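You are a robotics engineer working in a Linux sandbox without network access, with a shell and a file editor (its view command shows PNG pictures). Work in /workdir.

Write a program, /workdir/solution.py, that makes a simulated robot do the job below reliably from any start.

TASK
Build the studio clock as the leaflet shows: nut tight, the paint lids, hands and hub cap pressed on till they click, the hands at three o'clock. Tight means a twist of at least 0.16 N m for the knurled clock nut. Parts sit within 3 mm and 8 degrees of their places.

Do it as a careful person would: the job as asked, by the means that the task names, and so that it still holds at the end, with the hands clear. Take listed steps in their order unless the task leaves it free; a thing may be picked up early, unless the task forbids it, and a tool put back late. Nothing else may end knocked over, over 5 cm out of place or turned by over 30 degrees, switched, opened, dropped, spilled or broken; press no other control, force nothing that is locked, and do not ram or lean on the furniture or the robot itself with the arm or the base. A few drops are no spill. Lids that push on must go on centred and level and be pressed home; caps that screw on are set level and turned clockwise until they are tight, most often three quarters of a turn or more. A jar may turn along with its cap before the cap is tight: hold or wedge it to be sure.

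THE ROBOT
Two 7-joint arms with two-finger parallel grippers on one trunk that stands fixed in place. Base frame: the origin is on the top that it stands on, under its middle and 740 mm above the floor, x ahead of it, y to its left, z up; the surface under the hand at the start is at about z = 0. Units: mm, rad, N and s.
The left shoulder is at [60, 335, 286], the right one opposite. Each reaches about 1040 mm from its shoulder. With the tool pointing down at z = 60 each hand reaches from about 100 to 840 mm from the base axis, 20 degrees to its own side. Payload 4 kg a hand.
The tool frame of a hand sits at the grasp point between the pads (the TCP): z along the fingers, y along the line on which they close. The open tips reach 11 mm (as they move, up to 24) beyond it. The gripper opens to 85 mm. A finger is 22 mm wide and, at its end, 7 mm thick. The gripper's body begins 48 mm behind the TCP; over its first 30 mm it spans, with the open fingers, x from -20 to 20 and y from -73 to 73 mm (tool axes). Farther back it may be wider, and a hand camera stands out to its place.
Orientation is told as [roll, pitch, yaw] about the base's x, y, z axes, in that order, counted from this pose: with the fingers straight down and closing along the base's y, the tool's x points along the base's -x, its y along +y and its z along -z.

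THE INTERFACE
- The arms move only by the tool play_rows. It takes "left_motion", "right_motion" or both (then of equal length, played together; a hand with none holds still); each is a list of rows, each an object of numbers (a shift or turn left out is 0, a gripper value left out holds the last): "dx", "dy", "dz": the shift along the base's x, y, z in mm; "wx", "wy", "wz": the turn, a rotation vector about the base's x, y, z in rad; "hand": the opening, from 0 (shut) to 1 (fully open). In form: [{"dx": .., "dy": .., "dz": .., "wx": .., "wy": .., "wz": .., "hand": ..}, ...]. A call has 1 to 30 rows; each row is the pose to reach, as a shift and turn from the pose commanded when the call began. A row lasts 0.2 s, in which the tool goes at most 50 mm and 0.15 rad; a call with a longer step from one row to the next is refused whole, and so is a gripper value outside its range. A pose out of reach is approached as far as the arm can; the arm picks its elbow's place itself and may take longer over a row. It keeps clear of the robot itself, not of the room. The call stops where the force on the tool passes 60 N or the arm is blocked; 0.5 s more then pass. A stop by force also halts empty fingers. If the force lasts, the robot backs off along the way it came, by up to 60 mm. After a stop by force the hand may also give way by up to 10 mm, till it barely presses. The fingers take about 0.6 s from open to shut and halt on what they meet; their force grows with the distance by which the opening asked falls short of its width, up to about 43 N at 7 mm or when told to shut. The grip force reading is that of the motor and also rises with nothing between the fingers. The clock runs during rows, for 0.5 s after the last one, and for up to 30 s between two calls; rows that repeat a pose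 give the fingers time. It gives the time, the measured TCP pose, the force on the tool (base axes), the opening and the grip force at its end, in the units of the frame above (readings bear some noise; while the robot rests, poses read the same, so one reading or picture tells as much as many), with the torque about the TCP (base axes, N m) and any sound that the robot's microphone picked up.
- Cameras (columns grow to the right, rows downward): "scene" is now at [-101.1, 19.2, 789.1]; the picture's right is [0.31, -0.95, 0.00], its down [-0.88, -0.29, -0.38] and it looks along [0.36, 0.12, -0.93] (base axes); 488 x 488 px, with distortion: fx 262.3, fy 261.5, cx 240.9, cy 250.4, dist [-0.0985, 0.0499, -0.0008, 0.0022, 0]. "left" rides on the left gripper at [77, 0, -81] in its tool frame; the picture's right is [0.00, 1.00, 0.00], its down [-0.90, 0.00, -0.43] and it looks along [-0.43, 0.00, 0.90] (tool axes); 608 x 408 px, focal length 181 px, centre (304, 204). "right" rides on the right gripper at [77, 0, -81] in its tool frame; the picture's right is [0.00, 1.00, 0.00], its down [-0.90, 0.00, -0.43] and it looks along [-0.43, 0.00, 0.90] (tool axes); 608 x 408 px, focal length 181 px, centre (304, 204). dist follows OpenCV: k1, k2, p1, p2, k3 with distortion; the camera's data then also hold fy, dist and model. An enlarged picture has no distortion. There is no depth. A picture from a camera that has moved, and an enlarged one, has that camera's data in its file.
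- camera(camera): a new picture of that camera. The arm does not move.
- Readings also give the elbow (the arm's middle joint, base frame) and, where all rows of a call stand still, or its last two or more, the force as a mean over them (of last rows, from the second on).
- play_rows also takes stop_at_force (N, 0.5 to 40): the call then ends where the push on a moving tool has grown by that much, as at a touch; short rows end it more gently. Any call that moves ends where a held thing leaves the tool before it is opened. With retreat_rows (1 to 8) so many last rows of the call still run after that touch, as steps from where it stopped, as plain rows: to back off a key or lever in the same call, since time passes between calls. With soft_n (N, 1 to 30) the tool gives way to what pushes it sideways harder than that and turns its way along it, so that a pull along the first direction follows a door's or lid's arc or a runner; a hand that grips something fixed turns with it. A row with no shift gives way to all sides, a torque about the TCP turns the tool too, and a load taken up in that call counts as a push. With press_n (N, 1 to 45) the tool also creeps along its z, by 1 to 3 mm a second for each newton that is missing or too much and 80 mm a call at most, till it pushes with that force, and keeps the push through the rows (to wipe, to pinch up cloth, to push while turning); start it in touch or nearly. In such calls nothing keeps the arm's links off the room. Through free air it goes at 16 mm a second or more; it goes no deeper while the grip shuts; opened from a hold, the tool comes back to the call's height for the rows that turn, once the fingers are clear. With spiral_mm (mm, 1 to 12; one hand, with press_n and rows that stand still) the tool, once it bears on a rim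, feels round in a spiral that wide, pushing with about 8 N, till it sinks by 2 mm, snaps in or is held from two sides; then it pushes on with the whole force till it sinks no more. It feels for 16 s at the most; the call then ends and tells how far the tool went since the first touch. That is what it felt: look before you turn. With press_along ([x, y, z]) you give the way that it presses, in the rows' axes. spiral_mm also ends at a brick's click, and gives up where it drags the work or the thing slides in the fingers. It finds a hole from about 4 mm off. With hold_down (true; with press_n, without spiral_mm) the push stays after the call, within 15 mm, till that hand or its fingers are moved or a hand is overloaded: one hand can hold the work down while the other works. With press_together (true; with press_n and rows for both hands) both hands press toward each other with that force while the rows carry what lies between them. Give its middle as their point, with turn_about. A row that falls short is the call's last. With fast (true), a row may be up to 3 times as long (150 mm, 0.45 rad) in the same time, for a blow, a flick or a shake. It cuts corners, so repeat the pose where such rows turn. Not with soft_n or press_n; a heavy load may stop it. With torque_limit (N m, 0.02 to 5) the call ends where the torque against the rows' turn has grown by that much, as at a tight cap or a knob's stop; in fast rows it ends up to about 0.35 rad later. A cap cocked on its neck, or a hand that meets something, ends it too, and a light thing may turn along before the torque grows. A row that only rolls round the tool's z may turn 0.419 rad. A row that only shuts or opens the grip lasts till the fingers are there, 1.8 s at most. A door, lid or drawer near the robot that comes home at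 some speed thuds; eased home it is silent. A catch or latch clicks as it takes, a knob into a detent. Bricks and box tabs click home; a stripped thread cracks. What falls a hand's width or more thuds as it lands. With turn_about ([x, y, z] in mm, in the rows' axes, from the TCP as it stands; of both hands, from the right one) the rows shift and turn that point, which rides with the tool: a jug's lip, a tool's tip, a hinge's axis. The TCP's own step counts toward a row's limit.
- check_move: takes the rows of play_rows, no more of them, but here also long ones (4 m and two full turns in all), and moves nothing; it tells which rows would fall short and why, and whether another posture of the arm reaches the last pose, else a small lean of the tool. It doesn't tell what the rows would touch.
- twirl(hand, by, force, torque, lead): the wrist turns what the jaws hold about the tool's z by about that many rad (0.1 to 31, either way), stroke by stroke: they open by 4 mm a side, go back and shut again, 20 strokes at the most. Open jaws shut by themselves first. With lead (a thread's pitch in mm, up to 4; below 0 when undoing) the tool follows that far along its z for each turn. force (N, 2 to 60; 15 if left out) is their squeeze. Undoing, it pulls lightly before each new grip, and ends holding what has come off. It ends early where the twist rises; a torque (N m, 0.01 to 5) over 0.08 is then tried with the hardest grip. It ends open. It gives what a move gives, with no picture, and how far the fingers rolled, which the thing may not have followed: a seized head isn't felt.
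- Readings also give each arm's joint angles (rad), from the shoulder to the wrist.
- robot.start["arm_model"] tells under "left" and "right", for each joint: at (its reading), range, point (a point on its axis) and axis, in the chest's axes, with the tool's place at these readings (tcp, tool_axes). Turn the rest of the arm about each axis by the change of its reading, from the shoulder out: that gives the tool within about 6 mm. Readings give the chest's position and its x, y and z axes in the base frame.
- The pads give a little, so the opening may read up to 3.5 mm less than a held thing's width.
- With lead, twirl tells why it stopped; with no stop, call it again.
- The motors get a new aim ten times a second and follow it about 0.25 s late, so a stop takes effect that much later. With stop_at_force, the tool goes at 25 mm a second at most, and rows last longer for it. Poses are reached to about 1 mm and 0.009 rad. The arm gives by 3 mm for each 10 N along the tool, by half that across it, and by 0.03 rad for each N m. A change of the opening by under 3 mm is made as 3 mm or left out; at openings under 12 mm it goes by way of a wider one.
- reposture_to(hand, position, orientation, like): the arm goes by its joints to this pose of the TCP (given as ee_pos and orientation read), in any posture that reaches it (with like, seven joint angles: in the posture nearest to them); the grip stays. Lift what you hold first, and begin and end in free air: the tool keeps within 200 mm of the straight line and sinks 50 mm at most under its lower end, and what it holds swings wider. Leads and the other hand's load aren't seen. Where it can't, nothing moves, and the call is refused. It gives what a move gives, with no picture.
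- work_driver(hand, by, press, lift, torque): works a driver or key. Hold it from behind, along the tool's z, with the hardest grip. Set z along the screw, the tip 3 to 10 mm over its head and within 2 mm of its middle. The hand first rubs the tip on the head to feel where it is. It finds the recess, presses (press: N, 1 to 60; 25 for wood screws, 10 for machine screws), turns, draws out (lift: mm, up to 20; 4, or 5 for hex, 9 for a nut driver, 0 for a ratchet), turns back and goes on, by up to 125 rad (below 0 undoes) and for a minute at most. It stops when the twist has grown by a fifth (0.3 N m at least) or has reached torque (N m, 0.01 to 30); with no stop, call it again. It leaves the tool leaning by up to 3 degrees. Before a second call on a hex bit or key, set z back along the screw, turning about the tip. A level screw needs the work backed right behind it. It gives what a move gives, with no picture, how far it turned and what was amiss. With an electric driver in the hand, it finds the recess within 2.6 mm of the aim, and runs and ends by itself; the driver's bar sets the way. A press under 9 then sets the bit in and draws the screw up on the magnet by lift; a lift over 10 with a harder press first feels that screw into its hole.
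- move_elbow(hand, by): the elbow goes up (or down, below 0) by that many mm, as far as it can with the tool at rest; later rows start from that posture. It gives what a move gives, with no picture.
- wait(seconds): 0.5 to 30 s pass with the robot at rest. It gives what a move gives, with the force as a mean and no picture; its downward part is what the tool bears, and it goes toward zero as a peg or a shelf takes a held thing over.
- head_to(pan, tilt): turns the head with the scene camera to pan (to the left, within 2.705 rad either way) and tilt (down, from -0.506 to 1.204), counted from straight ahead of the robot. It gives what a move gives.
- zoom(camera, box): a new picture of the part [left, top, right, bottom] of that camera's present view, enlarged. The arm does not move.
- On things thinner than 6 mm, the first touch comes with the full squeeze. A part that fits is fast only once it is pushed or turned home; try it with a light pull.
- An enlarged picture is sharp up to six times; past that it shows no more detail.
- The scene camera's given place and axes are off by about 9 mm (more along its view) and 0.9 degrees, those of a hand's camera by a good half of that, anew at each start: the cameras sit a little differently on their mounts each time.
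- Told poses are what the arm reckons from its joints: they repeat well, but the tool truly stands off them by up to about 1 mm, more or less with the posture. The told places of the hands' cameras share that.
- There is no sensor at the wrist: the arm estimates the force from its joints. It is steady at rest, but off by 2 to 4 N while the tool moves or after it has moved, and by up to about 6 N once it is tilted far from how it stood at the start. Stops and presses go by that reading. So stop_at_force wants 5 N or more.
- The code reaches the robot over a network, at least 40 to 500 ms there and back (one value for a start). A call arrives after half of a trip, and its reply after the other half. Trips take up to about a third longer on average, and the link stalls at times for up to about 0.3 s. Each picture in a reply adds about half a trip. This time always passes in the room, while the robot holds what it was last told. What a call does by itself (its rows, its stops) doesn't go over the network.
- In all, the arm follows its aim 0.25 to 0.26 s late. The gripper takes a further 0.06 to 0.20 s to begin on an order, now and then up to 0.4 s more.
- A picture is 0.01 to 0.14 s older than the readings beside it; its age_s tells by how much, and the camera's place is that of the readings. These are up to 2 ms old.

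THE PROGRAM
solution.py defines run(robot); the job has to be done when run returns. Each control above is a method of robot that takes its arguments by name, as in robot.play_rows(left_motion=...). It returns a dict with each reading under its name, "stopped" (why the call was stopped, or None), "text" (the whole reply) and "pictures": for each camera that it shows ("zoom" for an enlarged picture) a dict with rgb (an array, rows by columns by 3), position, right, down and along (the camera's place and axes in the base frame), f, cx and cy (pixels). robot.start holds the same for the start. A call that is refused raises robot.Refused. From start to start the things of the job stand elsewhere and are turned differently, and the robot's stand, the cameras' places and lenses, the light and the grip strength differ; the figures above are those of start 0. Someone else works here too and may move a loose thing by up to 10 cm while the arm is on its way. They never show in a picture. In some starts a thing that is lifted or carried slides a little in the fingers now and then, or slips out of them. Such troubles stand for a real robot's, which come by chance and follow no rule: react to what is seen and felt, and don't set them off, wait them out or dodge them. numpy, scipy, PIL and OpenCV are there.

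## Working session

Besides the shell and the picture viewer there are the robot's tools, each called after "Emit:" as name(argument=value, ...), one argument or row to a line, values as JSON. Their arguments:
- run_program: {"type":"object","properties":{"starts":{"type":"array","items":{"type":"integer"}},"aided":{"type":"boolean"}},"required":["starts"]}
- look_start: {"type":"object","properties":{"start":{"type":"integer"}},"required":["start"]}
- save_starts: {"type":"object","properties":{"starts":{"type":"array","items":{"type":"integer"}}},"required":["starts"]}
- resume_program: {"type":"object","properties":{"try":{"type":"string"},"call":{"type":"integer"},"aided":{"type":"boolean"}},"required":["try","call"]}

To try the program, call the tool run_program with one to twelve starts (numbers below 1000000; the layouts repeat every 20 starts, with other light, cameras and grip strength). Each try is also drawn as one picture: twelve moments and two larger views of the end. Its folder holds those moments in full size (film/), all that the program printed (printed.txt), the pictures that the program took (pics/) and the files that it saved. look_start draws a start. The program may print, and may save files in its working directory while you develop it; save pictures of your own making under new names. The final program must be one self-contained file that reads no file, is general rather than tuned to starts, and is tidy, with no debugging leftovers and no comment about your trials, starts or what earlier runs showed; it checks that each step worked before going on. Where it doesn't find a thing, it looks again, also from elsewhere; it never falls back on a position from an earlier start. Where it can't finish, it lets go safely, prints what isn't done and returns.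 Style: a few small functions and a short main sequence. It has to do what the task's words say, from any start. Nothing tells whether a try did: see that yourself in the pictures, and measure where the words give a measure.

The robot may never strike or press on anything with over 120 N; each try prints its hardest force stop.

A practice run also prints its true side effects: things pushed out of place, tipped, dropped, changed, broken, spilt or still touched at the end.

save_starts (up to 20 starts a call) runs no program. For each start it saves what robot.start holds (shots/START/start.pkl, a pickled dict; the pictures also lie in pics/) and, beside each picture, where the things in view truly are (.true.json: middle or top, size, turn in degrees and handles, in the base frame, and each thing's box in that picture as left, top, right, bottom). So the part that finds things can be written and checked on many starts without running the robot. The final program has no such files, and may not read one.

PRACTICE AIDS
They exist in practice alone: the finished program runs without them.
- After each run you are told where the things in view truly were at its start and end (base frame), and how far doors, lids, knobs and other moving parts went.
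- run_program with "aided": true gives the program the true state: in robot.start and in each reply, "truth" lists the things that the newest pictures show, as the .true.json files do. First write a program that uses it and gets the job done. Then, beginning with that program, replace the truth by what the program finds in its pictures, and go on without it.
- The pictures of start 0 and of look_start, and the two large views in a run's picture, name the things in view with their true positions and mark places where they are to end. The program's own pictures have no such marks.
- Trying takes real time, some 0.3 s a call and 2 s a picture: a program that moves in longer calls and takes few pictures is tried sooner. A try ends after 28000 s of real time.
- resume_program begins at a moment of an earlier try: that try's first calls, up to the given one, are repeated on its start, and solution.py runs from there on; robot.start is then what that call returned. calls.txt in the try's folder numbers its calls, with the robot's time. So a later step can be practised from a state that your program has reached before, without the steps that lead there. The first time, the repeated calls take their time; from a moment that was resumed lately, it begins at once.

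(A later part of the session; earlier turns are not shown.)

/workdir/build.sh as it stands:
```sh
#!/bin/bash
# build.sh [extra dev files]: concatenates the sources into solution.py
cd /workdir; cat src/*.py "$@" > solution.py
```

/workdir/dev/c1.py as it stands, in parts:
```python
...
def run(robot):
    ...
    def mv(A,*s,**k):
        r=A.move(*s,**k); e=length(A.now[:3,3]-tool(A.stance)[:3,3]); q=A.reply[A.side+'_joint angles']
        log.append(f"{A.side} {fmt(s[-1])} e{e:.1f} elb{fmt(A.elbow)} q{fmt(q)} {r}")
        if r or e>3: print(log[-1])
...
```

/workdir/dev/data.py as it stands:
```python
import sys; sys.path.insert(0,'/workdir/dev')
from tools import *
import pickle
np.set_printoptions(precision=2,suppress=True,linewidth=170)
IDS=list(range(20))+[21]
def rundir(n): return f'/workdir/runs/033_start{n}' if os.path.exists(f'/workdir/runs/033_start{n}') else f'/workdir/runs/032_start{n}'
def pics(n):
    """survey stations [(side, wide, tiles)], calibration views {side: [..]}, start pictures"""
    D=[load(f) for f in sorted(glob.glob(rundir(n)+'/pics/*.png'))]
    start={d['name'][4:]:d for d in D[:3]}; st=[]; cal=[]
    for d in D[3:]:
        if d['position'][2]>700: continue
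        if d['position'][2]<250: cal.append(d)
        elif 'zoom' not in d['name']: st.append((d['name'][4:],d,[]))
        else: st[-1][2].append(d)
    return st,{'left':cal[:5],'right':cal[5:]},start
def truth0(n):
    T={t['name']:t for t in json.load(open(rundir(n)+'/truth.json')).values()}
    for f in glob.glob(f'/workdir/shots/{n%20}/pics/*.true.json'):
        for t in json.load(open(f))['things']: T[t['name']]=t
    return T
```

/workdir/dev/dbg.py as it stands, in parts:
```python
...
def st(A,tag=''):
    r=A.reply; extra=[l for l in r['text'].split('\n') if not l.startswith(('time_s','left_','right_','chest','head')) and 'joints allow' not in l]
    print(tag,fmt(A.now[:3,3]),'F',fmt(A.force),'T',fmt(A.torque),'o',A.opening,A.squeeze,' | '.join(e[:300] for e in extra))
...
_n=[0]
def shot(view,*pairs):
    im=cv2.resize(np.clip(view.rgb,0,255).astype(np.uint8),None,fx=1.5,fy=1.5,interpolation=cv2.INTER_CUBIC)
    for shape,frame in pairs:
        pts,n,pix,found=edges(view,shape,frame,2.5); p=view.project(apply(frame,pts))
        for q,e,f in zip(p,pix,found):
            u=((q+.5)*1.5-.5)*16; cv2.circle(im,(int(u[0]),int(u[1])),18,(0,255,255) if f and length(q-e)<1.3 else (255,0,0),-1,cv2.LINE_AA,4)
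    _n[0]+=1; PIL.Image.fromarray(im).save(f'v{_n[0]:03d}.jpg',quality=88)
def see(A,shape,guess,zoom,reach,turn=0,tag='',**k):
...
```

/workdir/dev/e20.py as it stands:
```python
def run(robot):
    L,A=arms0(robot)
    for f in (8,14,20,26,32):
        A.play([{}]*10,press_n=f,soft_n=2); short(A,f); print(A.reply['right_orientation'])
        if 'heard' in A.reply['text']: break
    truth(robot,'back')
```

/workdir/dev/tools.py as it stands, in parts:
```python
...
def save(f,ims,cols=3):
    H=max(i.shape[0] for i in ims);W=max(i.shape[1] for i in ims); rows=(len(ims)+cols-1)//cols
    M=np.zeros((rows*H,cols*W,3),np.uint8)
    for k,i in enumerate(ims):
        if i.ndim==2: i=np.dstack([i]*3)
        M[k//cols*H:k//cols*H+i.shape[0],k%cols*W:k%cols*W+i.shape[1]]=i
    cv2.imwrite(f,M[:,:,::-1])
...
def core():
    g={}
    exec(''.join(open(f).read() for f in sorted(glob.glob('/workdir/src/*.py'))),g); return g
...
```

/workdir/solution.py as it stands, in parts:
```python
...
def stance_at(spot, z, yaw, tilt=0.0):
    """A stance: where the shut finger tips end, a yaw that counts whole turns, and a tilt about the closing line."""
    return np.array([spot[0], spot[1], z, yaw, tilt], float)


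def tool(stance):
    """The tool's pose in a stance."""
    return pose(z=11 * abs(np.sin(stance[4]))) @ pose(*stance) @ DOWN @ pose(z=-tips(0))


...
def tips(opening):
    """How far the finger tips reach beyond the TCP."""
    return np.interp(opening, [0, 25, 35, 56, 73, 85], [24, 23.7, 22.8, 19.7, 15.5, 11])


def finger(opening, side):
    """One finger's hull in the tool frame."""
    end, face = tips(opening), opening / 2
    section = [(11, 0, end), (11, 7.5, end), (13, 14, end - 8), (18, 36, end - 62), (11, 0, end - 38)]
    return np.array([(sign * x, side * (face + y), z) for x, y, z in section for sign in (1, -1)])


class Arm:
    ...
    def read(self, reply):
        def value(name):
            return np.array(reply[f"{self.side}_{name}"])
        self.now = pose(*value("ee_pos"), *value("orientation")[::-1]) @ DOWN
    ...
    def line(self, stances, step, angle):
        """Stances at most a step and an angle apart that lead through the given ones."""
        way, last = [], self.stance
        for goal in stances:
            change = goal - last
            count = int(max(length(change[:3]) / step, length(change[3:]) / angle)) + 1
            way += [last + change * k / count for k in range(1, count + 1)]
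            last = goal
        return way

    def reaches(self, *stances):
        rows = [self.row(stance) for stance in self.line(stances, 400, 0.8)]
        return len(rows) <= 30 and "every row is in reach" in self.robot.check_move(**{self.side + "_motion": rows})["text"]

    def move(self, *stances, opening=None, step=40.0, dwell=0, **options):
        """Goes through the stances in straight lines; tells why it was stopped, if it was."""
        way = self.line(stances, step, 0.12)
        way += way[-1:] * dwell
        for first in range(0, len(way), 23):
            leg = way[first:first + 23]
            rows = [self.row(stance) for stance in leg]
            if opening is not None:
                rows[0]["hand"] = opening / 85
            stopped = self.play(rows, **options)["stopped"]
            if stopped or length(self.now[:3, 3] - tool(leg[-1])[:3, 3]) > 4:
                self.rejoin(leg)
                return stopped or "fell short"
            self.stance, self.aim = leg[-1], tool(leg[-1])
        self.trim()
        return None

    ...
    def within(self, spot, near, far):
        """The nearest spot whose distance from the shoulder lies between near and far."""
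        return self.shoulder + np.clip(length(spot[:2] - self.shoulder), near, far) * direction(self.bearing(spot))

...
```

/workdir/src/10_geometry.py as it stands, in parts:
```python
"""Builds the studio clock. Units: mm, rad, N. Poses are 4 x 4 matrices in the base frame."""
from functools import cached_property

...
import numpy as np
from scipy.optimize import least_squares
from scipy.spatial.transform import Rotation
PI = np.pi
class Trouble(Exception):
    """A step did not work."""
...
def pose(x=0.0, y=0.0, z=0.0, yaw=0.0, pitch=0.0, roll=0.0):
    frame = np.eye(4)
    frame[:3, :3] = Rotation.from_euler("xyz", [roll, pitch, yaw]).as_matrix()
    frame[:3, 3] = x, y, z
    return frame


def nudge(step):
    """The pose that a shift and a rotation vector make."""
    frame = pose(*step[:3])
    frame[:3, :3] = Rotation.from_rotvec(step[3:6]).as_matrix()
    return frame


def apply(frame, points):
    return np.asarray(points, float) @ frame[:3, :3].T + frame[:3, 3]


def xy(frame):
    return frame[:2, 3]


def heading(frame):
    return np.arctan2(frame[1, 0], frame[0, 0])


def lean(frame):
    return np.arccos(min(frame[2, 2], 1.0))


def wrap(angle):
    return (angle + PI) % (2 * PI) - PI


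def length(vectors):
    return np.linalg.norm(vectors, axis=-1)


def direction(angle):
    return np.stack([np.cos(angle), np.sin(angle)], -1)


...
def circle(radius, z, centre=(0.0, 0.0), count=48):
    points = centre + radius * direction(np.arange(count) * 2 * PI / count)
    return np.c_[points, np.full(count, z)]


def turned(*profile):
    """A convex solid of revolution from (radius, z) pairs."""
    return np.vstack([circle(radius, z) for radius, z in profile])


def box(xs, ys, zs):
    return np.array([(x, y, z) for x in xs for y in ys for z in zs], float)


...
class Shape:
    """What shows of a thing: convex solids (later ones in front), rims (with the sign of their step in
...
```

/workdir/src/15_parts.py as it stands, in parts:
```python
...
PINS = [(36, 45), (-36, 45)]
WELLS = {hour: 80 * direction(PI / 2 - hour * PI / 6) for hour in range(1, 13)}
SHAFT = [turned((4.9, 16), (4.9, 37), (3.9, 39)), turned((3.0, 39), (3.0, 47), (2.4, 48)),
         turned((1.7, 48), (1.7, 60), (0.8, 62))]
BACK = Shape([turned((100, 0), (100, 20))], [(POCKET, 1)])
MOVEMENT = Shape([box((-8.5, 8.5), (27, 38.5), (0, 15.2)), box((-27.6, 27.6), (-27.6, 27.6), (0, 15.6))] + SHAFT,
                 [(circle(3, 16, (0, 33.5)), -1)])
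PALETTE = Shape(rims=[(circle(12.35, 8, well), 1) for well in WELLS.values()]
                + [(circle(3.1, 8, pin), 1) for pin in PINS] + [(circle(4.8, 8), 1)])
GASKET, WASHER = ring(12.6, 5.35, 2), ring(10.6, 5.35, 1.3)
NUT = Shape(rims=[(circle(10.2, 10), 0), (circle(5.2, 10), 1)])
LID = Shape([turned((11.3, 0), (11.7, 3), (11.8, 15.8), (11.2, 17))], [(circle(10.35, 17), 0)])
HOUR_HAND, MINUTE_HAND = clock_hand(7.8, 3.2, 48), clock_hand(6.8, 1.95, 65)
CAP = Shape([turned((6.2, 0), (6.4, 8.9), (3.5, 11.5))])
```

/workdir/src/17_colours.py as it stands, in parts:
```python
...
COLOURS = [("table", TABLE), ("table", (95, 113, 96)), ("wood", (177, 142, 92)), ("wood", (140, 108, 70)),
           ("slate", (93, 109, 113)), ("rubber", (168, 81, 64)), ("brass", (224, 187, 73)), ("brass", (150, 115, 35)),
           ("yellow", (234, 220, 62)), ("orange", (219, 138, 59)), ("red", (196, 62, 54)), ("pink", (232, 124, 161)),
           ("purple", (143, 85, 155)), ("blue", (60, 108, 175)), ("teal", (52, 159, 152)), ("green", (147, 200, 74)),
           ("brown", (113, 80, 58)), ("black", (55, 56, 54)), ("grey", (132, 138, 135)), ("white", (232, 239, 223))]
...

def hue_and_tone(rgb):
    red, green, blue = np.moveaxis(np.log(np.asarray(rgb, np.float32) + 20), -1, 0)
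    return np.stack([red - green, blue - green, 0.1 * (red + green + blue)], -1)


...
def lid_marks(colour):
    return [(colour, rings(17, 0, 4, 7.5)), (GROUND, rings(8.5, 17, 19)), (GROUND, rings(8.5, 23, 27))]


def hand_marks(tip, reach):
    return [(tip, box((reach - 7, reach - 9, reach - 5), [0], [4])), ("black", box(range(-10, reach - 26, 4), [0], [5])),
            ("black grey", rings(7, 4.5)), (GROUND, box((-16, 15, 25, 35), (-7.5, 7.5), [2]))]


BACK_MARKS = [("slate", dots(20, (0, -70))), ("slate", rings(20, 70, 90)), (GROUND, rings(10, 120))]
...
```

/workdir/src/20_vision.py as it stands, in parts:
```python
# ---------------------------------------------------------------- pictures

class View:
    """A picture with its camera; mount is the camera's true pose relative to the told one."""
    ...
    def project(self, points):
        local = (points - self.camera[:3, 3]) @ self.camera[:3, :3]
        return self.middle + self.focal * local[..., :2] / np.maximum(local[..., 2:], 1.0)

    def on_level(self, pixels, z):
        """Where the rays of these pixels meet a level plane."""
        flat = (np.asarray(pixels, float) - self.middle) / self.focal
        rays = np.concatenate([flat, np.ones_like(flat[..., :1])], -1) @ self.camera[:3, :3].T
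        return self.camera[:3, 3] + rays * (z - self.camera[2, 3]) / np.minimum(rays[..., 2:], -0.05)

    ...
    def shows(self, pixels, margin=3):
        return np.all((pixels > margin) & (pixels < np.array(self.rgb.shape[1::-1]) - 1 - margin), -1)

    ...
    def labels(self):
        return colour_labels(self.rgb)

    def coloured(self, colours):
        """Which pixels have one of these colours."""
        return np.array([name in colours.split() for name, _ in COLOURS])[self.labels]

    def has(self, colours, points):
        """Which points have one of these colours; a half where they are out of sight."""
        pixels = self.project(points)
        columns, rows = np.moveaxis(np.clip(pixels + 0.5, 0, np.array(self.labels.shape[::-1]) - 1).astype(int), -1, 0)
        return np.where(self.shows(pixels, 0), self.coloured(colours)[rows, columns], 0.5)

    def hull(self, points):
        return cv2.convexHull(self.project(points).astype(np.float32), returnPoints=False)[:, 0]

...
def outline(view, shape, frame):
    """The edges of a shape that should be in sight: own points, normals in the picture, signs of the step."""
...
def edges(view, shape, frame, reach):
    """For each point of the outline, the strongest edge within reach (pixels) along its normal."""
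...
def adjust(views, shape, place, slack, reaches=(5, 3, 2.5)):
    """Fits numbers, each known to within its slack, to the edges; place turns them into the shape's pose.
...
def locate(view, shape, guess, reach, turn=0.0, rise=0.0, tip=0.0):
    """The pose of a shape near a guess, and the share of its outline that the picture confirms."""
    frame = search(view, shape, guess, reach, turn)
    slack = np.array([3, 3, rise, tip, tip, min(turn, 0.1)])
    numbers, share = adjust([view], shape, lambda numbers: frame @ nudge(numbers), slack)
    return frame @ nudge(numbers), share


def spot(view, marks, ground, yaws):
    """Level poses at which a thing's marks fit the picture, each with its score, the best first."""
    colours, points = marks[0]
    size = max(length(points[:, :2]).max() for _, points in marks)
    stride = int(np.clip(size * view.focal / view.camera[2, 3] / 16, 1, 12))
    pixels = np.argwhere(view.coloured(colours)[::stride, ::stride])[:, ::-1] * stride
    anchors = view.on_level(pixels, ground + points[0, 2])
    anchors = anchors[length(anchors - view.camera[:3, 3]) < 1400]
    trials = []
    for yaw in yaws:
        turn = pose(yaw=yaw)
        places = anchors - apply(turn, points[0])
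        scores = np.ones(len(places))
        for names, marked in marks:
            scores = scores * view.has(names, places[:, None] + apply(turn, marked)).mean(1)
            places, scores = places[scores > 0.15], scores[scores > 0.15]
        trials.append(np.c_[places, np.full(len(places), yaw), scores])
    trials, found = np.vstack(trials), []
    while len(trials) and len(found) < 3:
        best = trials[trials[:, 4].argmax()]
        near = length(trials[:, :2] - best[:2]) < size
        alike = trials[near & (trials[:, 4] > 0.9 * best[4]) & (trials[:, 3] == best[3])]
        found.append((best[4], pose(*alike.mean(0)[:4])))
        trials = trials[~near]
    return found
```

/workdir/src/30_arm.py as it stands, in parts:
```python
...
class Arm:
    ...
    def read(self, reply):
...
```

View /workdir/tmp/a.png

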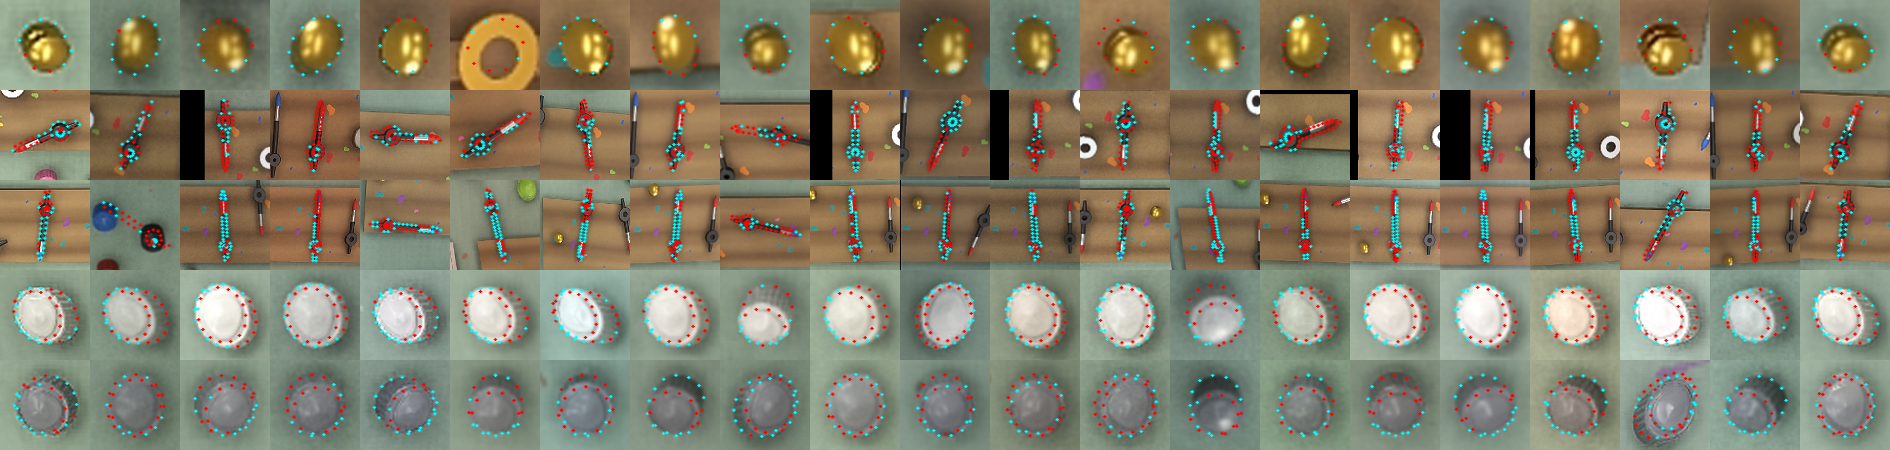

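```bash
cd /workdir && python3 - <<'E'
s=open('src/20_vision.py').read()
a=s.index('    def coloured(self'); b=s.index('    def hull(self')
s=s[:a]+'''    def has(self, colours, points):
        """Which points have one of these colours; a half where they are out of sight."""
        pixels = self.project(points)
        columns, rows = np.moveaxis(np.clip(pixels + 0.5, 0, np.array(self.labels.shape[::-1]) - 1).astype(int), -1, 0)
        return np.where(self.shows(pixels, 0), among(colours)[self.labels[rows, columns]], 0.5)

'''+s[b:]
s=s.replace('view.coloured(colours)[::stride, ::stride]','among(colours)[view.labels[::stride, ::stride]]')
s=s.replace('''def spot(view''','''def calibrate(views, shape, frames):
    """The camera's mount with which all views show the shape in one place, that place, and the share confirmed."""
    def place(numbers):
        for view in views:
            view.camera = view.told @ mount @ nudge(numbers[:6])
        return middle @ pose(numbers[6], numbers[7], 0, numbers[8])

    def costs(numbers):
        points = apply(place(numbers * slack), shape.points)
        return np.concatenate([(view.project(points) - pixels).ravel() / 10 for view, pixels in zip(views, seen)] + [numbers])

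    seen = [view.project(apply(frame, shape.points)) for view, frame in zip(views, frames)]
    mount, middle = np.linalg.inv(views[0].told) @ views[0].camera, pose(*xy(frames[0]), 0, heading(frames[0]))
    slack = np.array([6, 6, 6, 0.012, 0.012, 0.012, 20, 20, 0.1])
    numbers = least_squares(costs, np.zeros(9)).x * slack
    mount, middle = mount @ nudge(numbers[:6]), place(numbers)
    numbers, share = adjust(views, shape, place, slack / 2)
    return mount @ nudge(numbers[:6]), place(numbers), share


def spot(view''')
open('src/20_vision.py','w').write(s)
s=open('src/17_colours.py').read()
s=s.replace('''def hue_and_tone''','''def among(colours):
    """For each of the known colours, whether it is one of these."""
    return np.array([name in colours.split() for name, _ in COLOURS])


def hue_and_tone''')
open('src/17_colours.py','w').write(s)
s=open('src/10_geometry.py').read()
s=s.replace('''    frame = np.eye(4)
    frame[:3, :3] = Rotation.from_euler("xyz", [roll, pitch, yaw]).as_matrix()
    frame[:3, 3] = x, y, z
    return frame
''','''    (a, b, c), (p, q, r) = np.cos([yaw, pitch, roll]).tolist(), np.sin([yaw, pitch, roll]).tolist()
    return np.array([[a * b, a * q * r - p * c, a * q * c + p * r, x],
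                     [p * b, p * q * r + a * c, p * q * c - a * r, y],
                     [-q, b * r, b * c, z], [0, 0, 0, 1]], float)
''')
open('src/10_geometry.py','w').write(s)
E
cat > tmp/v5.py <<'E'
import sys,time; sys.path.insert(0,'dev')
from data import *
from multiprocessing import Pool
C=core(); globals().update({k:v for k,v in C.items() if not k.startswith('__')})
assert np.allclose(pose(1,2,3,.3,.5,.7)[:3,:3],Rot.from_euler('xyz',[.7,.5,.3]).as_matrix())
def job(n):
    T=truth0(n)['clock back']; st,cal,start=pics(n); out=f'{n:2d}'
    S=[(s,f,k) for k,d in start.items() for s,f in spot(View(d),BACK_MARKS,0,[0])]; S.sort(key=lambda a:-a[0])
    out+=' start '+' '.join(f"{k[0]}{s:.2f}/{length(xy(f)-T['centre'][:2]):.0f}" for s,f,k in S[:3])
    for side,D in cal.items():
        if not D: continue
        t0=time.time(); V=[View(d) for d in D]; F=[]; sh=[]
        for v in V:
            c=spot(v,BACK_MARKS,0,[0]); g=c[0][1] if c else pose(*T['centre'][:2])
            f,s=locate(v,BACK,g,16,PI,rise=6,tip=.01); F.append(f); sh.append(s*(abs(wrap(heading(f)-np.radians(T['yaw'])))<.1)*(1 if c else -1))
        m,f,s=calibrate(V,BACK,F)
        out+=f" | {min(sh):.2f} {s:.2f} {m[:3,3].round(0)} {(xy(f)-T['centre'][:2]).round(1)} {time.time()-t0:.0f}s"
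    return out
if __name__=='__main__': print('\n'.join(Pool(2).map(job,IDS)))
E
export OMP_NUM_THREADS=1 OPENBLAS_NUM_THREADS=1; time python3 tmp/v5.py
```

```text
 0 start s1.00/9 l0.82/6 r0.44/6 | 0.94 0.93 [5. 1. 1.] [-0.9  0.3] 5s | 0.94 0.94 [-6. -3. -4.] [-0.4  0.5] 5s
 1 start s1.00/12 l0.63/3 r0.51/938 | 0.94 0.94 [ 0. -2. -1.] [ 1.  -0.9] 5s | 0.94 0.95 [-6. -2. -2.] [ 0.4 -0.5] 5s
 2 start s1.00/19 r0.86/5 l0.63/4 | 0.94 0.94 [-4. -4.  1.] [0.6 0.1] 5s | 0.94 0.94 [ 0. -3. -0.] [-0.4  0.4] 5s
 3 start s0.92/7 l0.80/2 r0.78/3 | 0.93 0.94 [ 4.  1. -5.] [ 0.3 -0.5] 4s | 0.82 0.89 [2. 0. 8.] [-0.2 -1.1] 5s
 4 start s1.00/23 l0.82/3 r0.56/8 | 0.91 0.91 [ 4.  4. -3.] [0.  0.6] 5s | 0.94 0.94 [-3. -0. -6.] [-0.   0.4] 5s
 5 start s1.00/13 r0.64/1 l0.63/4 | 0.90 0.91 [ 3. -3. -7.] [ 0.  -0.5] 5s | 0.91 0.90 [-0.  2. -0.] [ 0.8 -0.2] 5s
 6 start s1.00/19 l0.63/9 r0.35/49 | 0.89 0.94 [ 1.  3. -0.] [ 0.2 -0.7] 5s | 0.93 0.94 [1. 3. 3.] [-0.5 -0.3] 5s
 7 start s1.00/10 l0.63/3 r0.58/6 | 0.00 0.04 [ -63. -276. -190.] [-267.9 -113.4] 4s | 0.00 0.05 [-84.  -4. -59.] [-111.4  -46.4] 4s
 8 start s1.00/16 r0.56/10 r0.46/946 | 0.93 0.93 [-0. -3.  3.] [1.2 1. ] 5s | 0.86 0.81 [0. 2. 2.] [-1.2  0.8] 4s
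 9 start l1.00/7 s1.00/26 r0.49/6 | 0.94 0.94 [4. 0. 5.] [0.  0.6] 5s | 0.94 0.94 [-1. -1.  0.] [0.4 0.3] 5s
10 start l1.00/7 s1.00/38 r0.80/21 | 0.86 0.91 [ 2. -2. -1.] [ 0.3 -0.9] 5s | 0.84 0.93 [  4.   0. -11.] [-0.3 -0.1] 5s
11 start s1.00/27 l0.82/9 r0.47/10 | 0.00 0.04 [ 24. -64. -80.] [13.3 -6.3] 5s | 0.94 0.94 [ 1.  3. -2.] [-1.3  0. ] 4s
12 start s1.00/4 l0.53/10 s0.32/132 | 0.94 0.94 [-1.  3.  8.] [-0.5  0.1] 4s | 0.94 0.94 [-5. -0. -6.] [0.3 0.9] 4s
13 start l0.88/15 r0.54/916 s0.54/911 | 0.92 0.93 [ 1.  4. -2.] [-0.5 -0.4] 4s
14 start l1.00/5 s1.00/18 r0.50/18 | 0.95 0.93 [1. 5. 5.] [-0.8 -1.2] 5s | 0.94 0.95 [-0. -4. -9.] [ 0.  -0.4] 5s
15 start s1.00/23 l0.63/4 r0.59/10 | 0.89 0.93 [ 2.  5. -3.] [0.2 1. ] 4s | 0.94 0.94 [ 1. -1.  7.] [ 0.5 -0. ] 5s
16 start l1.00/10 s1.00/29 r0.80/11 | 0.00 0.06 [  24. -180. -356.] [3.4 6.1] 5s | 0.93 0.94 [-0.  1. -4.] [-0.2  0.4] 4s
17 start l1.00/9 r1.00/13 s1.00/24 | 0.92 0.94 [7. 1. 2.] [-0.6  1.2] 5s | 0.93 0.92 [ 2. -1. -8.] [-0.5  0.3] 4s
18 start s1.00/21 l0.49/26 r0.36/936 | 0.93 0.95 [-1.  2. -5.] [0.  0.9] 5s | 0.89 0.94 [ 1.  1. 11.] [0.7 0.2] 5s
19 start s1.00/8 l0.63/6 r0.44/12 | 0.94 0.93 [ 2. -0. -0.] [-0.3  0.8] 5s | 0.92 0.92 [-2.  3. -1.] [ 0.4 -0.2] 5s
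21 start s1.00/23 r0.80/3 r0.54/939 | 0.29 0.93 [-2. -2. 14.] [ 0.4 -0.3] 5s | 0.93 0.92 [-2.  3.  2.] [ 0.5 -0.2] 5s
real	1m49.002s
user	3m12.071s
sys	0m1.707s
```

```bash
cd /workdir && cat > tmp/v6.py <<'E'
import sys,time; sys.path.insert(0,'dev')
from data import *
C=core(); globals().update({k:v for k,v in C.items() if not k.startswith('__')})
ims=[]
for n in (7,11,16,21):
    T=truth0(n)['clock back']
    for d in pics(n)[1]['left']:
        v=View(d); c=spot(v,BACK_MARKS,0,[0]); g=c[0][1] if c else pose(*T['centre'][:2])
        f,s=locate(v,BACK,g,16,PI,rise=6,tip=.01); print(n,round(c[0][0],2) if c else None,xy(g),f[:3,3],round(np.degrees(heading(f))),round(s,2),end='; ' if s>.8 else ' <<<\n')
        im=d['rgb'].copy()
        for u in v.project(apply(f,BACK.points)): cv2.circle(im,tuple(map(int,u)),3,(255,0,0),-1)
        ims.append(cv2.resize(im,None,fx=.45,fy=.45))
save('tmp/a.png',ims,5)
E
python3 tmp/v6.py | grep -o "[0-9]* [0-9.None]* \[[^;]*<<<"
```

```text
7 0.34 [225.07 241.88] [207.78 235.27  -3.01] -167 0.08 <<<
7 0.33 [231.22 286.13] [215.15 278.43  -0.45] 67 0.1 <<<
7 0.59 [195.52 222.24] [197.38 210.05   1.95] -108 0.74 <<<
7 0.5 [225.47 217.53] [209.47 203.48  -0.28] -12 0.14 <<<
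11 0.71 [290.34 226.09] [289.   212.78   2.35] 4 0.15 <<<
11 0.74 [293.06 221.19] [297.73 219.36  -1.82] 168 0.22 <<<
11 0.62 [291.02 224.02] [291.35 216.31  -3.7 ] 170 0.22 <<<
11 0.66 [294.98 218.36] [298.1  211.71  -3.82] 170 0.25 <<<
11 0.71 [303.75 229.56] [303.64 213.34  -2.35] 170 0.22 <<<
16 0.88 [327.79 272.02] [316.88 268.42   3.11] 162 0.16 <<<
16 0.83 [326.31 282.43] [323.79 272.56   4.5 ] 158 0.12 <<<
16 0.68 [314.27 288.37] [309.48 278.75   0.51] -38 0.13 <<<
16 0.62 [303.22 272.93] [300.78 274.47  -1.23] -35 0.16 <<<
16 0.64 [305.53 256.24] [319.23 260.36  -1.76] -5 0.14 <<<
21 0.78 [234.91 162.94] [225.27 166.21   6.09] -10 0.29 <<<
21 0.92 [230.54 170.11] [223.14 158.72  11.62] -10 0.71 <<<
21 0.63 [222.12 167.42] [228.85 155.91  11.25] -10 0.71 <<<
```

View /workdir/tmp/a.png

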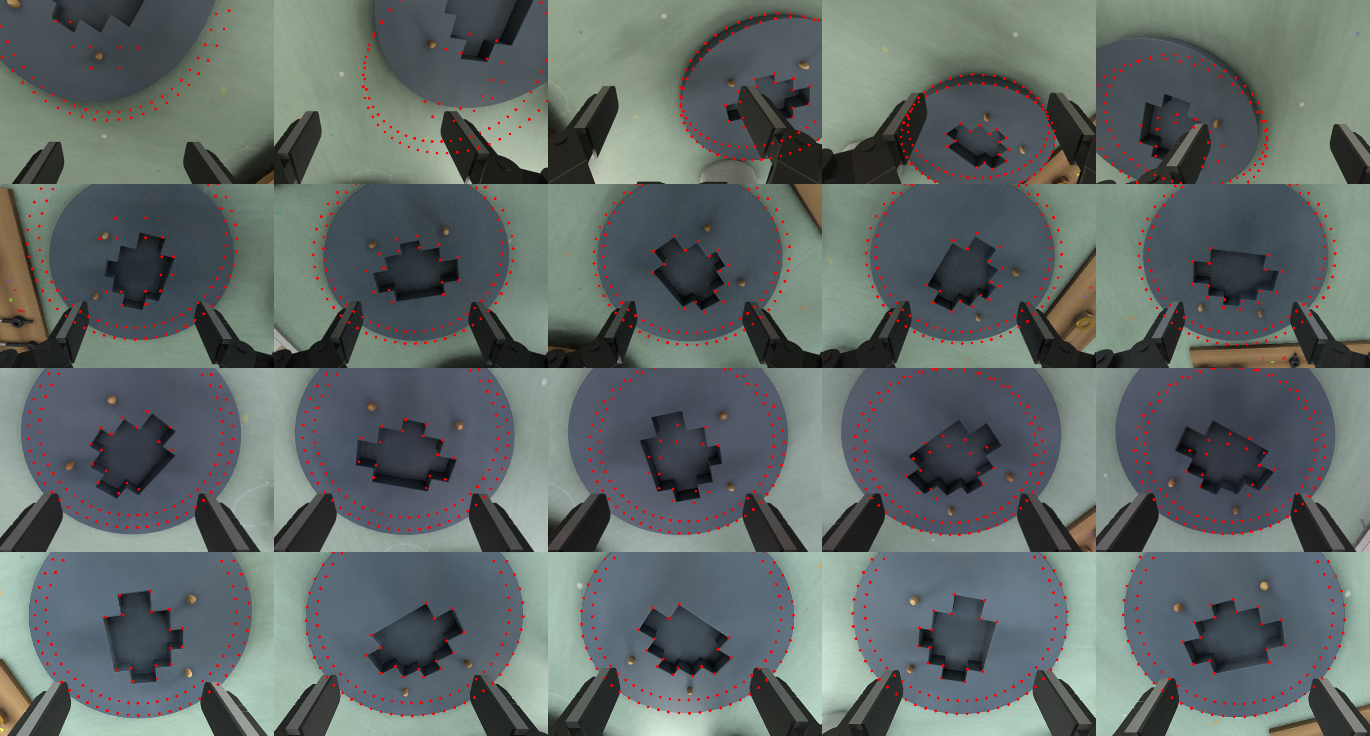

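```bash
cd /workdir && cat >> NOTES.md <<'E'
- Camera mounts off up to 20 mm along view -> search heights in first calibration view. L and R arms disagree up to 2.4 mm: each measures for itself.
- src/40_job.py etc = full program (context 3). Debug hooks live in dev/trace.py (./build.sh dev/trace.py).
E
cat > src/18_kit.py <<'E'
# ---------------------------------------------------------------- the kit

def angles(count):
    return np.arange(count) * 2 * PI / count


@dataclass(eq=False)
class Part:
    name: str
    shape: Shape
    marks: list
    seat: np.ndarray            # its place in the clock's frame
    width: float = 0.0          # between the pads
    gape: float = 0.0           # the opening that lets it go
    tip: float = 0.0            # how high above its foot the finger tips end
    squeeze: float = 0.0        # the opening asked while it is held
    middle: tuple = (0, 0, 5)   # the point between the pads
    grips: tuple = tuple(angles(24))
    grounds: tuple = (0, 8)     # the heights at which it may lie, the likeliest first
    yaws: int = 1               # how many turns to try when looking for it
    keyed: bool = False         # whether its turn matters


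def lid(colour, hour):
    return Part(colour + " lid", LID, lid_marks(colour), pose(*WELLS[hour], 25), 23.3, 30, 9, middle=(0, 0, 13))


back = Part("back", BACK, BACK_MARKS, pose(), grounds=(0,), keyed=True)
movement = Part("movement", MOVEMENT, MOVEMENT_MARKS, pose(z=4), 55, 64, grips=(PI / 2, -PI / 2), yaws=24, keyed=True)
gasket = Part("gasket", GASKET, GASKET_MARKS, pose(z=20), 22.5, 36, -4.5, 22, (0, 0, 1), (0, PI), (16, 8, 0))
palette = Part("palette", PALETTE, PALETTE_MARKS, pose(z=21.5), 66, 73, -4.5, 0, (-69.3, 0, 5), (PI,), (30, 0), 36, True)
washer = Part("washer", WASHER, WASHER_MARKS, pose(z=29.7), 22.4, 32, -3.5, 18, (0, 0, 1), (0, PI), (16, 8, 0))
nut = Part("nut", NUT, NUT_MARKS, pose(z=31.3), 21.5, 29, 1.5, grounds=(8, 0))
lids = [lid(colour, hour) for colour, hour in zip(
    "pink red orange yellow green teal blue purple white grey black brown".split(), (3, 2, 1, 12, 7, 6, 5, 4, 11, 10, 9, 8))]
hour_hand = Part("hour hand", HOUR_HAND, hand_marks("red rubber", 48), pose(z=43.7), 16.3, 24, 1.7,
                 grips=(0, PI), grounds=(8, 0), yaws=72, keyed=True)
minute_hand = Part("minute hand", MINUTE_HAND, hand_marks("blue", 65), pose(z=52.3, yaw=PI / 2), 14.3, 22, 1.7,
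                   grips=(0, PI), grounds=(8, 0), yaws=72, keyed=True)
cap = Part("hub cap", CAP, CAP_MARKS, pose(z=60.5), 13.3, 21, 1.7)
STEPS = [movement, gasket, palette, washer, nut, *lids, hour_hand, minute_hand, cap]


def face(built):
    """What shows of the clock once these parts are on it."""
    if palette not in built:
        return BACK
    return Shape([apply(part.seat, turned((11.7, 5), (11.8, 15.8), (11.2, 17))) for part in lids if part in built],
                 [(circle(12.35, 29.5, xy(part.seat)), 1) for part in lids if part not in built]
                 + [(circle(3.1, 29.5, pin), 1) for pin in PINS])


E
cat > src/25_finding.py <<'E'
# ---------------------------------------------------------------- finding things

@dataclass
class Sighting:
    score: float
    frame: np.ndarray
    view: View


def sightings(view, part, ground):
    """Where a picture may show the part, judged by its colours and its outline."""
    found = []
    for score, frame in spot(view, part.marks, ground, angles(part.yaws)):
        turn = PI if part in (back, movement) else 0.2 * part.keyed
        frame, share = locate(view, part.shape, frame, 3 + part.shape.size / 8, turn, rise=4)
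        found.append(Sighting(score * (1 + share) / 2, frame, view))
    return found


def likeliest(found, near):
    """The best of some sightings; those near the given pose count for more."""
    return max(found, key=lambda seen: seen.score - length(xy(seen.frame) - xy(near)) / 3000, default=None)


def at_level(view, frame, z):
    """The level pose at this height that looks the same from the camera."""
    return pose(*view.on_level(view.project(frame[:3, 3]), z), heading(frame))


def crossing(views, frames):
    """The point nearest to the lines of sight to these poses."""
    rays = [frame[:3, 3] - view.camera[:3, 3] for view, frame in zip(views, frames)]
    across = [np.eye(3) - np.outer(ray, ray) / (ray @ ray) for ray in rays]
    return np.linalg.solve(sum(across), sum(matrix @ frame[:3, 3] for matrix, frame in zip(across, frames)))


class Table:
    """Where the top was seen to be bare, and where the leaflets and the wall stand."""
    CELL = 8.0
    GRID = np.stack(np.meshgrid(np.arange(-160, 960, CELL), np.arange(-1200, 1600, CELL), [0.0], indexing="ij"), -1)[:, :, 0]

    def __init__(self, views, low):
        seen = np.any([view.has("table", self.GRID) == 1 for view in views], 0)
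        self.bare = cv2.medianBlur(seen.astype(np.uint8), 3) > 0
        self.wall = np.percentile(self.GRID[self.bare][:, 0], 99.5)
        tall = ~self.bare & (self.GRID[..., 0] > LANE + 70)
        for frame in low:
            tall &= length(self.GRID[..., :2] - xy(frame)) > 125
        self.from_tall = distance_transform_edt(~binary_opening(tall, np.ones((7, 18)))) * self.CELL

    def read(self, chart, points):
        cells = (points[..., :2] - self.GRID[0, 0, :2]) / self.CELL
        return map_coordinates(chart, np.moveaxis(cells, -1, 0), order=1, mode="nearest")

    def room(self, points, taken, spared=()):
        """How far the points are from all that lies on the top; taken and spared are (spot, radius) pairs."""
        bare = self.bare.copy()
        for discs, value in ((spared, True), (taken, False)):
            for middle, radius in discs:
                bare[length(self.GRID[..., :2] - middle) < radius] = value
        return self.read(distance_transform_edt(bare) * self.CELL, points)

    def clearance(self, points):
        """How far points in the air are from the wall and from the leaflets, which lean back."""
        return np.minimum(self.read(self.from_tall, points - 0.55 * points[:, 2:] * [1, 0, 0]), self.wall - points[:, 0])


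E
cat > src/30_arm.py <<'E'
# ---------------------------------------------------------------- arms

DOWN = np.diag([-1.0, 1.0, -1.0, 1.0])
LENS = np.array([77.0, 0.0, -81.0])
LENS_AXES = np.array([[0, 1, 0], [-0.903, 0, -0.43], [-0.43, 0, 0.903]])
ROW_KEYS = ("dx", "dy", "dz", "wx", "wy", "wz")
CARRY = 90.0    # height of the finger tips on the way
LANE = 330.0    # long ways keep this near to the robot, off the leaflet
POSTS = [(np.array(middle, float), radius) for middle, radius in (((0, 0), 48), ((-70, 0), 45), ((60, 335), 55), ((60, -335), 55))]


def stance_at(spot, z, yaw, tilt=0.0):
    """A stance: where the shut finger tips end, a yaw that counts whole turns, and a tilt about the closing line."""
    return np.array([spot[0], spot[1], z, yaw, tilt], float)


def tool(stance):
    """The tool's pose in a stance."""
    x, y, z, yaw, tilt = stance
    return pose(x, y, z + 11 * abs(np.sin(tilt)), yaw, tilt) @ DOWN @ pose(z=-24)


def stance_of(frame, yaw_near):
    """The stance for a pose of the tool."""
    yaw = np.arctan2(-frame[0, 1], frame[1, 1])
    tilt = np.arctan2(frame[2, 0], -frame[2, 2])
    end = apply(frame, (0, 0, 24))
    return stance_at(end, end[2] - 11 * abs(np.sin(tilt)), yaw_near + wrap(yaw - yaw_near), tilt)


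def raised(stance, by):
    return stance + np.array([0, 0, by, 0, 0])


def at_height(stance, z):
    return raised(stance, z - stance[2])


def finger(opening, side):
    """One finger's hull in the tool frame."""
    end, pad = np.interp(opening, [0, 25, 35, 56, 73, 85], [24, 23.7, 22.8, 19.7, 15.5, 11]), opening / 2
    section = [(11, 0, end), (11, 7.5, end), (13, 14, end - 8), (18, 36, end - 62), (11, 0, end - 38)]
    return np.array([(sign * x, side * (pad + y), z) for x, y, z in section for sign in (1, -1)])


def outside(value, low, high):
    return np.maximum(0, np.maximum(low - value, value - high))


class Arm:
    def __init__(self, robot, side):
        self.robot, self.side = robot, side
        self.sign = 1 if side == "left" else -1
        self.shoulder = np.array([60.0, 335.0 * self.sign])
        self.mount, self.calibrated, self.parked = np.eye(4), False, False
        self.read(robot.start)
        self.rejoin(2 * PI * self.sign * (self.joints[6] < 0))

    def read(self, reply):
        def value(name):
            return np.array(reply[f"{self.side}_{name}"])
        self.now = pose(*value("ee_pos"), *value("orientation")[::-1]) @ DOWN
        self.opening, self.joints, self.twist = float(value("opening")), value("joint angles"), value("torque")[2]
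        self.reply = reply
        return reply

    def rejoin(self, yaw_near):
        """Takes the measured pose for the commanded one."""
        self.stance, self.aim = stance_of(self.now, yaw_near), self.now.copy()

    def height(self):
        return stance_of(self.now, 0.0)[2]

    def bearing(self, spot):
        return np.arctan2(*(spot[:2] - self.shoulder)[::-1])

    def within(self, spot, near, far):
        """The nearest spot whose distance from the shoulder lies between near and far."""
        return self.shoulder + np.clip(length(spot[:2] - self.shoulder), near, far) * direction(self.bearing(spot))

    def yaw(self, spot, roll):
        """The yaw at which the wrist is rolled this far from its stop; it is at ease from 0.4 to 5.2."""
        return self.bearing(spot) + self.sign * roll

    def stance_for(self, frame):
        return stance_of(frame, self.yaw(frame[:3, 3], 2.8))

    def strain(self, stance):
        """How awkward a stance is: near 0 at ease, over 5 out of reach or in touch with the robot's own posts."""
        frame = tool(stance)
        wrist, body = apply(frame, (0, 0, -307)), apply(frame, BODY)
        roll = self.sign * (stance[3] - self.bearing(wrist))
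        gap = min(length(body[:, :2] - middle).min() - radius for middle, radius in POSTS)
        return (outside(length(wrist[:2] - self.shoulder), 243, 700) / 4 + 5 * outside(roll, 0.4, 5.2)
                + 0.05 * abs(roll - 2.8) + max(0, 25 - gap) / 8)

    # Moving

    def play(self, rows, **options):
        return self.read(self.robot.play_rows(**{self.side + "_motion": rows}, **options))

    def row(self, stance):
        goal = tool(stance)
        turn = Rotation.from_matrix(goal[:3, :3] @ self.aim[:3, :3].T).as_rotvec()
        return dict(zip(ROW_KEYS, map(float, np.r_[goal[:3, 3] - self.aim[:3, 3], turn])))

    def line(self, stances, step, angle):
        """Stances at most a step and an angle apart that lead through the given ones."""
        way, last = [], self.stance
        for goal in stances:
            change = goal - last
            count = int(np.ceil(max(length(change[:3]) / step, length(change[3:]) / angle, 1e-9)))
            way += [last + change * k / count for k in range(1, count + 1)]
            last = goal
        return way

    def reaches(self, *stances):
        rows = [self.row(stance) for stance in self.line(stances, 400, 1.2)]
        return "every row is in reach" in self.robot.check_move(**{self.side + "_motion": rows[:30]})["text"]

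    def move(self, *stances, opening=None, step=40.0, angle=0.125, dwell=0, **options):
        """Goes through the stances in straight lines; tells why it did not arrive, if it didn't."""
        way = self.line(stances, step, angle)
        way += way[-1:] * dwell
        for first in range(0, len(way), 22):
            leg = way[first:first + 22]
            rows = [self.row(stance) for stance in leg]
            if opening is not None:
                rows[0]["hand"] = opening / 85
            stopped = self.play(rows, **options)["stopped"]
            miss = self.now[:3, 3] - tool(leg[-1])[:3, 3]
            slew = abs(wrap(stance_of(self.now, 0.0)[3] - leg[-1][3]))
            if stopped or length(miss) > (2 if first + 22 >= len(way) else 8) or slew > 0.05:
                self.rejoin(min(leg, key=lambda stance: np.abs((tool(stance) - self.now) * [99, 99, 99, 1]).sum())[3])
                return stopped or "fell short"
            self.stance, self.aim = leg[-1], pose(*miss / 4) @ tool(leg[-1])
        return None

    def go(self, *stances, **options):
        """Moves through free air."""
        why = self.move(*stances, **options)
        if why == "fell short" and length(self.stance[:3] - stances[-1][:3]) < 25:
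            why = self.move(stances[-1], **options)
        if why:
            raise Trouble(f"the {self.side} arm was stopped: {why}")

    def route(self, start, goal):
        """A way through the air that keeps off the leaflet and leads round the robot's own posts."""
        start, goal = (at_height(stance, max(stance[2], CARRY)) for stance in (start, goal))
        if length(goal[:2] - start[:2]) < 130 and abs(goal[3] - start[3]) < 0.4:
            return [start, goal]
        way = np.linspace(start, goal, 7)
        way[:, 0] = np.minimum(way[:, 0], LANE)
        for middle, radius in POSTS:
            radius += 200 if all(middle == self.shoulder) else 140
            depth = np.sqrt(np.maximum(radius ** 2 - (way[:, 1] - middle[1]) ** 2, 0))
            way[:, 0] = np.where(depth > 0, np.maximum(way[:, 0], middle[0] + depth), way[:, 0])
        return [start, *way, goal]

    def travel(self, goal, **options):
        self.go(*self.route(self.stance, goal), goal, dwell=2, **options)

    def swing(self, spot, z, yaw):
        """Goes by the joints, high up, into the natural posture."""
        if self.stance[2] < 140:
            front = self.shoulder + (320, 0)
            self.travel(stance_at(front, 150, np.clip(self.stance[3], *sorted(self.yaw(front, roll) for roll in (1, 4.6)))))
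        bearing = self.bearing(spot)
        like = [-self.sign * bearing, 0.3, 0.0, 1.6, 0.0, 1.3, PI - self.sign * (yaw - bearing)]
        self.read(self.robot.reposture_to(hand=self.side, position=tool(stance_at(spot, z, yaw))[:3, 3].tolist(),
                                          orientation=[0.0, 0.0, float(wrap(yaw))], like=[*map(float, like)]))
        self.rejoin(yaw)
        self.parked = False

    def park(self):
        if not self.parked:
            self.swing(self.shoulder + 420 * direction(1.2 * self.sign), 200, 2.7 * self.sign)
            self.parked = True

    def limber(self):
        """Comes down to the work, with the elbow up."""
        if self.stance[2] > 140 or self.joints[1] < 0.15 or abs(self.joints[2]) > 1.4:
            self.swing(self.shoulder + (320, 0), 150, 2.7 * self.sign)
            self.go(at_height(self.stance, CARRY + 20))

    def roll_to(self, yaw, **options):
        """Turns the upright tool about its own axis."""
        return self.move(stance_at(self.stance, self.stance[2], yaw), **{"angle": 0.39, **options})

    def lower(self, stance, force=9):
        """Lowers the tool until it is there or bears on something; gives the height that is left."""
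        self.move(stance, step=4, dwell=2, stop_at_force=force)
        return self.height() - stance[2]

    def press(self, force, rows=8, **options):
        """Pushes straight down, giving way to the sides; tells whether something snapped in."""
        reply = self.play([{}] * rows, press_n=force, press_along=[0, 0, -1], **(options or {"soft_n": 2}))
        self.rejoin(self.stance[3])
        return "snap" in reply["text"].partition("heard")[2][:60]

    def grip(self, opening):
        self.play([{"hand": opening / 85}])

    def look(self, point=None, radius=None):
        """A picture of the hand's camera, enlarged to a ball about a point."""
        zoom = 1.0
        if point is not None:
            ray = apply(np.linalg.inv(self.mount), LENS_AXES @ (apply(np.linalg.inv(self.now), point) - LENS))
            zoom = np.clip(204 * ray[2] / (180.6 * radius), 1, 6)
        if zoom < 1.1:
            picture = self.robot.camera(camera=self.side)["pictures"][self.side]
        else:
            whole = np.array([304.0, 204.0])
            middle = np.clip(whole + 180.6 * ray[:2] / ray[2], whole / zoom, 2 * whole - whole / zoom)
            corners = np.r_[middle - whole / zoom, middle + whole / zoom]
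            picture = self.robot.zoom(camera=self.side, box=corners.tolist())["pictures"]["zoom"]
        view = View(picture, self.mount)
        view.blockers = [apply(self.now, finger(self.opening, side)) for side in (1, -1)]
        return view


E
python3 - <<'E'
s=open('src/30_arm.py').read()
s=s.replace('''POSTS = [''','''BODY = np.vstack([box((-20, 20), (-73, 0, 73), [-48]), box((-45, 60, 100), (-30, 30), (-70, -110)), box([0], (-50, 50), [-300])])
POSTS = [''')
open('src/30_arm.py','w').write(s)
s=open('src/10_geometry.py').read()
s=s.replace('from functools','from dataclasses import dataclass\nfrom functools').replace('from scipy.optimize','from scipy.ndimage import binary_opening, distance_transform_edt, map_coordinates\nfrom scipy.optimize')
open('src/10_geometry.py','w').write(s)
E
cat > src/40_bench.py <<'E'
# ---------------------------------------------------------------- what the robot knows of the bench

class Bench:
    def __init__(self, robot):
        self.robot = robot
        self.arms = [Arm(robot, "left"), Arm(robot, "right")]
        self.clock = None           # the clock's frame
        self.shaft = np.zeros(2)    # the shaft's place in that frame
        self.built = []             # the parts that are on the clock
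        self.seen = {}              # the newest sighting of each loose part
        self.mistaken = []          # (part, spot) pairs that a close look did not bear out
        self.table = None

    def use(self, arm):
        """Clears the way for one arm."""
        for other in self.arms:
            if other is not arm:
                other.park()
        return arm

    def overlook(self, y):
        """Holds a hand's camera high above the table at this y."""
        arm = self.use(self.arms[0 if y > 100 else 1])
        arm.swing(arm.within(np.array([LANE, y]), 390, 620), 300, arm.sign * PI / 2)
        return arm

    def wide_views(self):
        yield from map(View, self.robot.start["pictures"].values())
        for y in (250, 650, -150):
            yield self.overlook(y).look()

    def find_back(self):
        for view in self.wide_views():
            for score, frame in spot(view, back.marks, 0, [0]):
                if score > 0.75:
                    self.clock = frame
                    return
        raise Trouble("the clock's back is nowhere to be seen")

    def calibrate(self, arm, part):
        """Finds how the hand's camera sits, from views of one thing with the wrist rolled in steps."""
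        guess = self.clock if part is back else self.seen[part].frame
        self.use(arm).limber()
        for _ in range(4):
            middle, views, frames = arm.within(xy(guess), 250, 690), [], []
            for roll in np.linspace(0.6, 5.0, 5):
                stance = stance_at(middle, 75, arm.yaw(middle, roll))
                arm.go(stance, angle=0.39, dwell=2) if views else arm.travel(stance, opening=85)
                views.append(arm.look(guess[:3, 3], part.shape.size / 2 + 45))
                frame = self.glimpse(views[-1], part, guess, [frame[2, 3] for frame in frames[-1:]] or (0, -9, 9, -18, 18))
                if frame is None:
                    break
                frames.append(frame)
            else:
                mount, guess, share = calibrate(views, part.shape, frames)
                if share > 0.55:
                    arm.mount, arm.calibrated = mount, True
                    self.clock = guess if part is back else self.clock
                    return
            found = [Sighting(score, frame, None) for score, frame in spot(arm.look(), part.marks, 0, [0])]
            guess = likeliest(found, guess).frame if found else guess
        raise Trouble(f"the {arm.side} camera could not be calibrated")

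    @staticmethod
    def glimpse(view, part, guess, heights):
        """The pose of a thing near a guess, by a camera that is not yet calibrated."""
        for height in heights:
            found = likeliest(sightings(view, part, height), guess)
            if found and found.score > 0.4 and length(xy(found.frame) - xy(guess)) < 45:
                frame, share = locate(view, part.shape, found.frame, 2, 0.02 * part.keyed, rise=6, tip=0.01)
                if share > 0.55:
                    return frame
        return None

    def survey(self):
        """Looks over the table from above and notes where each loose part lies."""
        loose = [part for part in STEPS if part not in self.built]
        views, found = [], []
        for y in xy(self.clock)[1] + np.array([260, -100, -460]):
            arm = self.overlook(y)
            wide = arm.look()
            tiles = [arm.look(np.array([x, y + side, 0]), 170) for x in (160, 470) for side in (-110, 110)]
            views += [wide, *tiles]
            for part in loose:
                for view in [wide] if part is palette else tiles:
                    found += [(part, seen) for seen in sightings(view, part, part.grounds[0])]
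        self.seen = {}
        for part, seen in sorted(found, key=lambda pair: length(xy(pair[1].frame) - xy(self.clock)) / 3000 - pair[1].score):
            barred = [xy(other.frame) for other in self.seen.values()] + [at for what, at in self.mistaken if what is part]
            if part not in self.seen and seen.score > 0.2 and all(length(xy(seen.frame) - at) > 14 for at in barred):
                self.seen[part] = seen
        self.align_rings()
        self.table = Table(views, [self.clock] + [self.seen[part].frame for part in [palette] if part in self.seen])

    def align_rings(self):
        """Gives the gasket and the washer the heading of the rail that they lie on."""
        if gasket in self.seen and washer in self.seen:
            self.rail = np.arctan2(*(xy(self.seen[washer].frame) - xy(self.seen[gasket].frame))[::-1])
        for part in (gasket, washer):
            if part in self.seen:
                self.seen[part].frame = pose(*self.seen[part].frame[:3, 3], self.rail)

    def room(self, points, spared=()):
        """How far these points are from all that lies on the table."""
        taken = [(xy(seen.frame), min(part.shape.size, 40)) for part, seen in self.seen.items()]
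        if palette in self.built:
            taken += [(xy(self.clock @ pose(x)), radius) for x, radius in ((0, 112), (-105, 85))]
        return self.table.room(points, taken, spared)

    def sight_clock(self, arm, hiding=()):
        """Measures the clock's pose, and follows it if it was moved."""
        shape = face(self.built)
        view = arm.look(self.clock[:3, 3] + (0, 0, 25), 85)
        view.blockers += hiding
        frame, share = locate(view, shape, self.clock, 5, 0.06, rise=1.5, tip=0.005)
        if share < 0.5:
            view = arm.look()
            view.blockers += hiding
            whole = palette if palette in self.built else back
            guesses = [frame for _, frame in spot(view, whole.marks, whole.seat[2, 3], [heading(self.clock)])]
            fits = [locate(view, shape, pose(*xy(guess), 0, heading(self.clock)), 24, 0.24, rise=1.5) for guess in guesses]
            frame, share = max(fits, key=lambda fit: fit[1], default=(None, 0))
            if share < 0.4:
                raise Trouble("the clock is not where it was")
        self.clock = pose(*frame[:3, 3], heading(frame))

    def sight_shaft(self, arm):
        """Measures where the shaft stands, for the movement has play in its pocket."""
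        middle = xy(self.clock)
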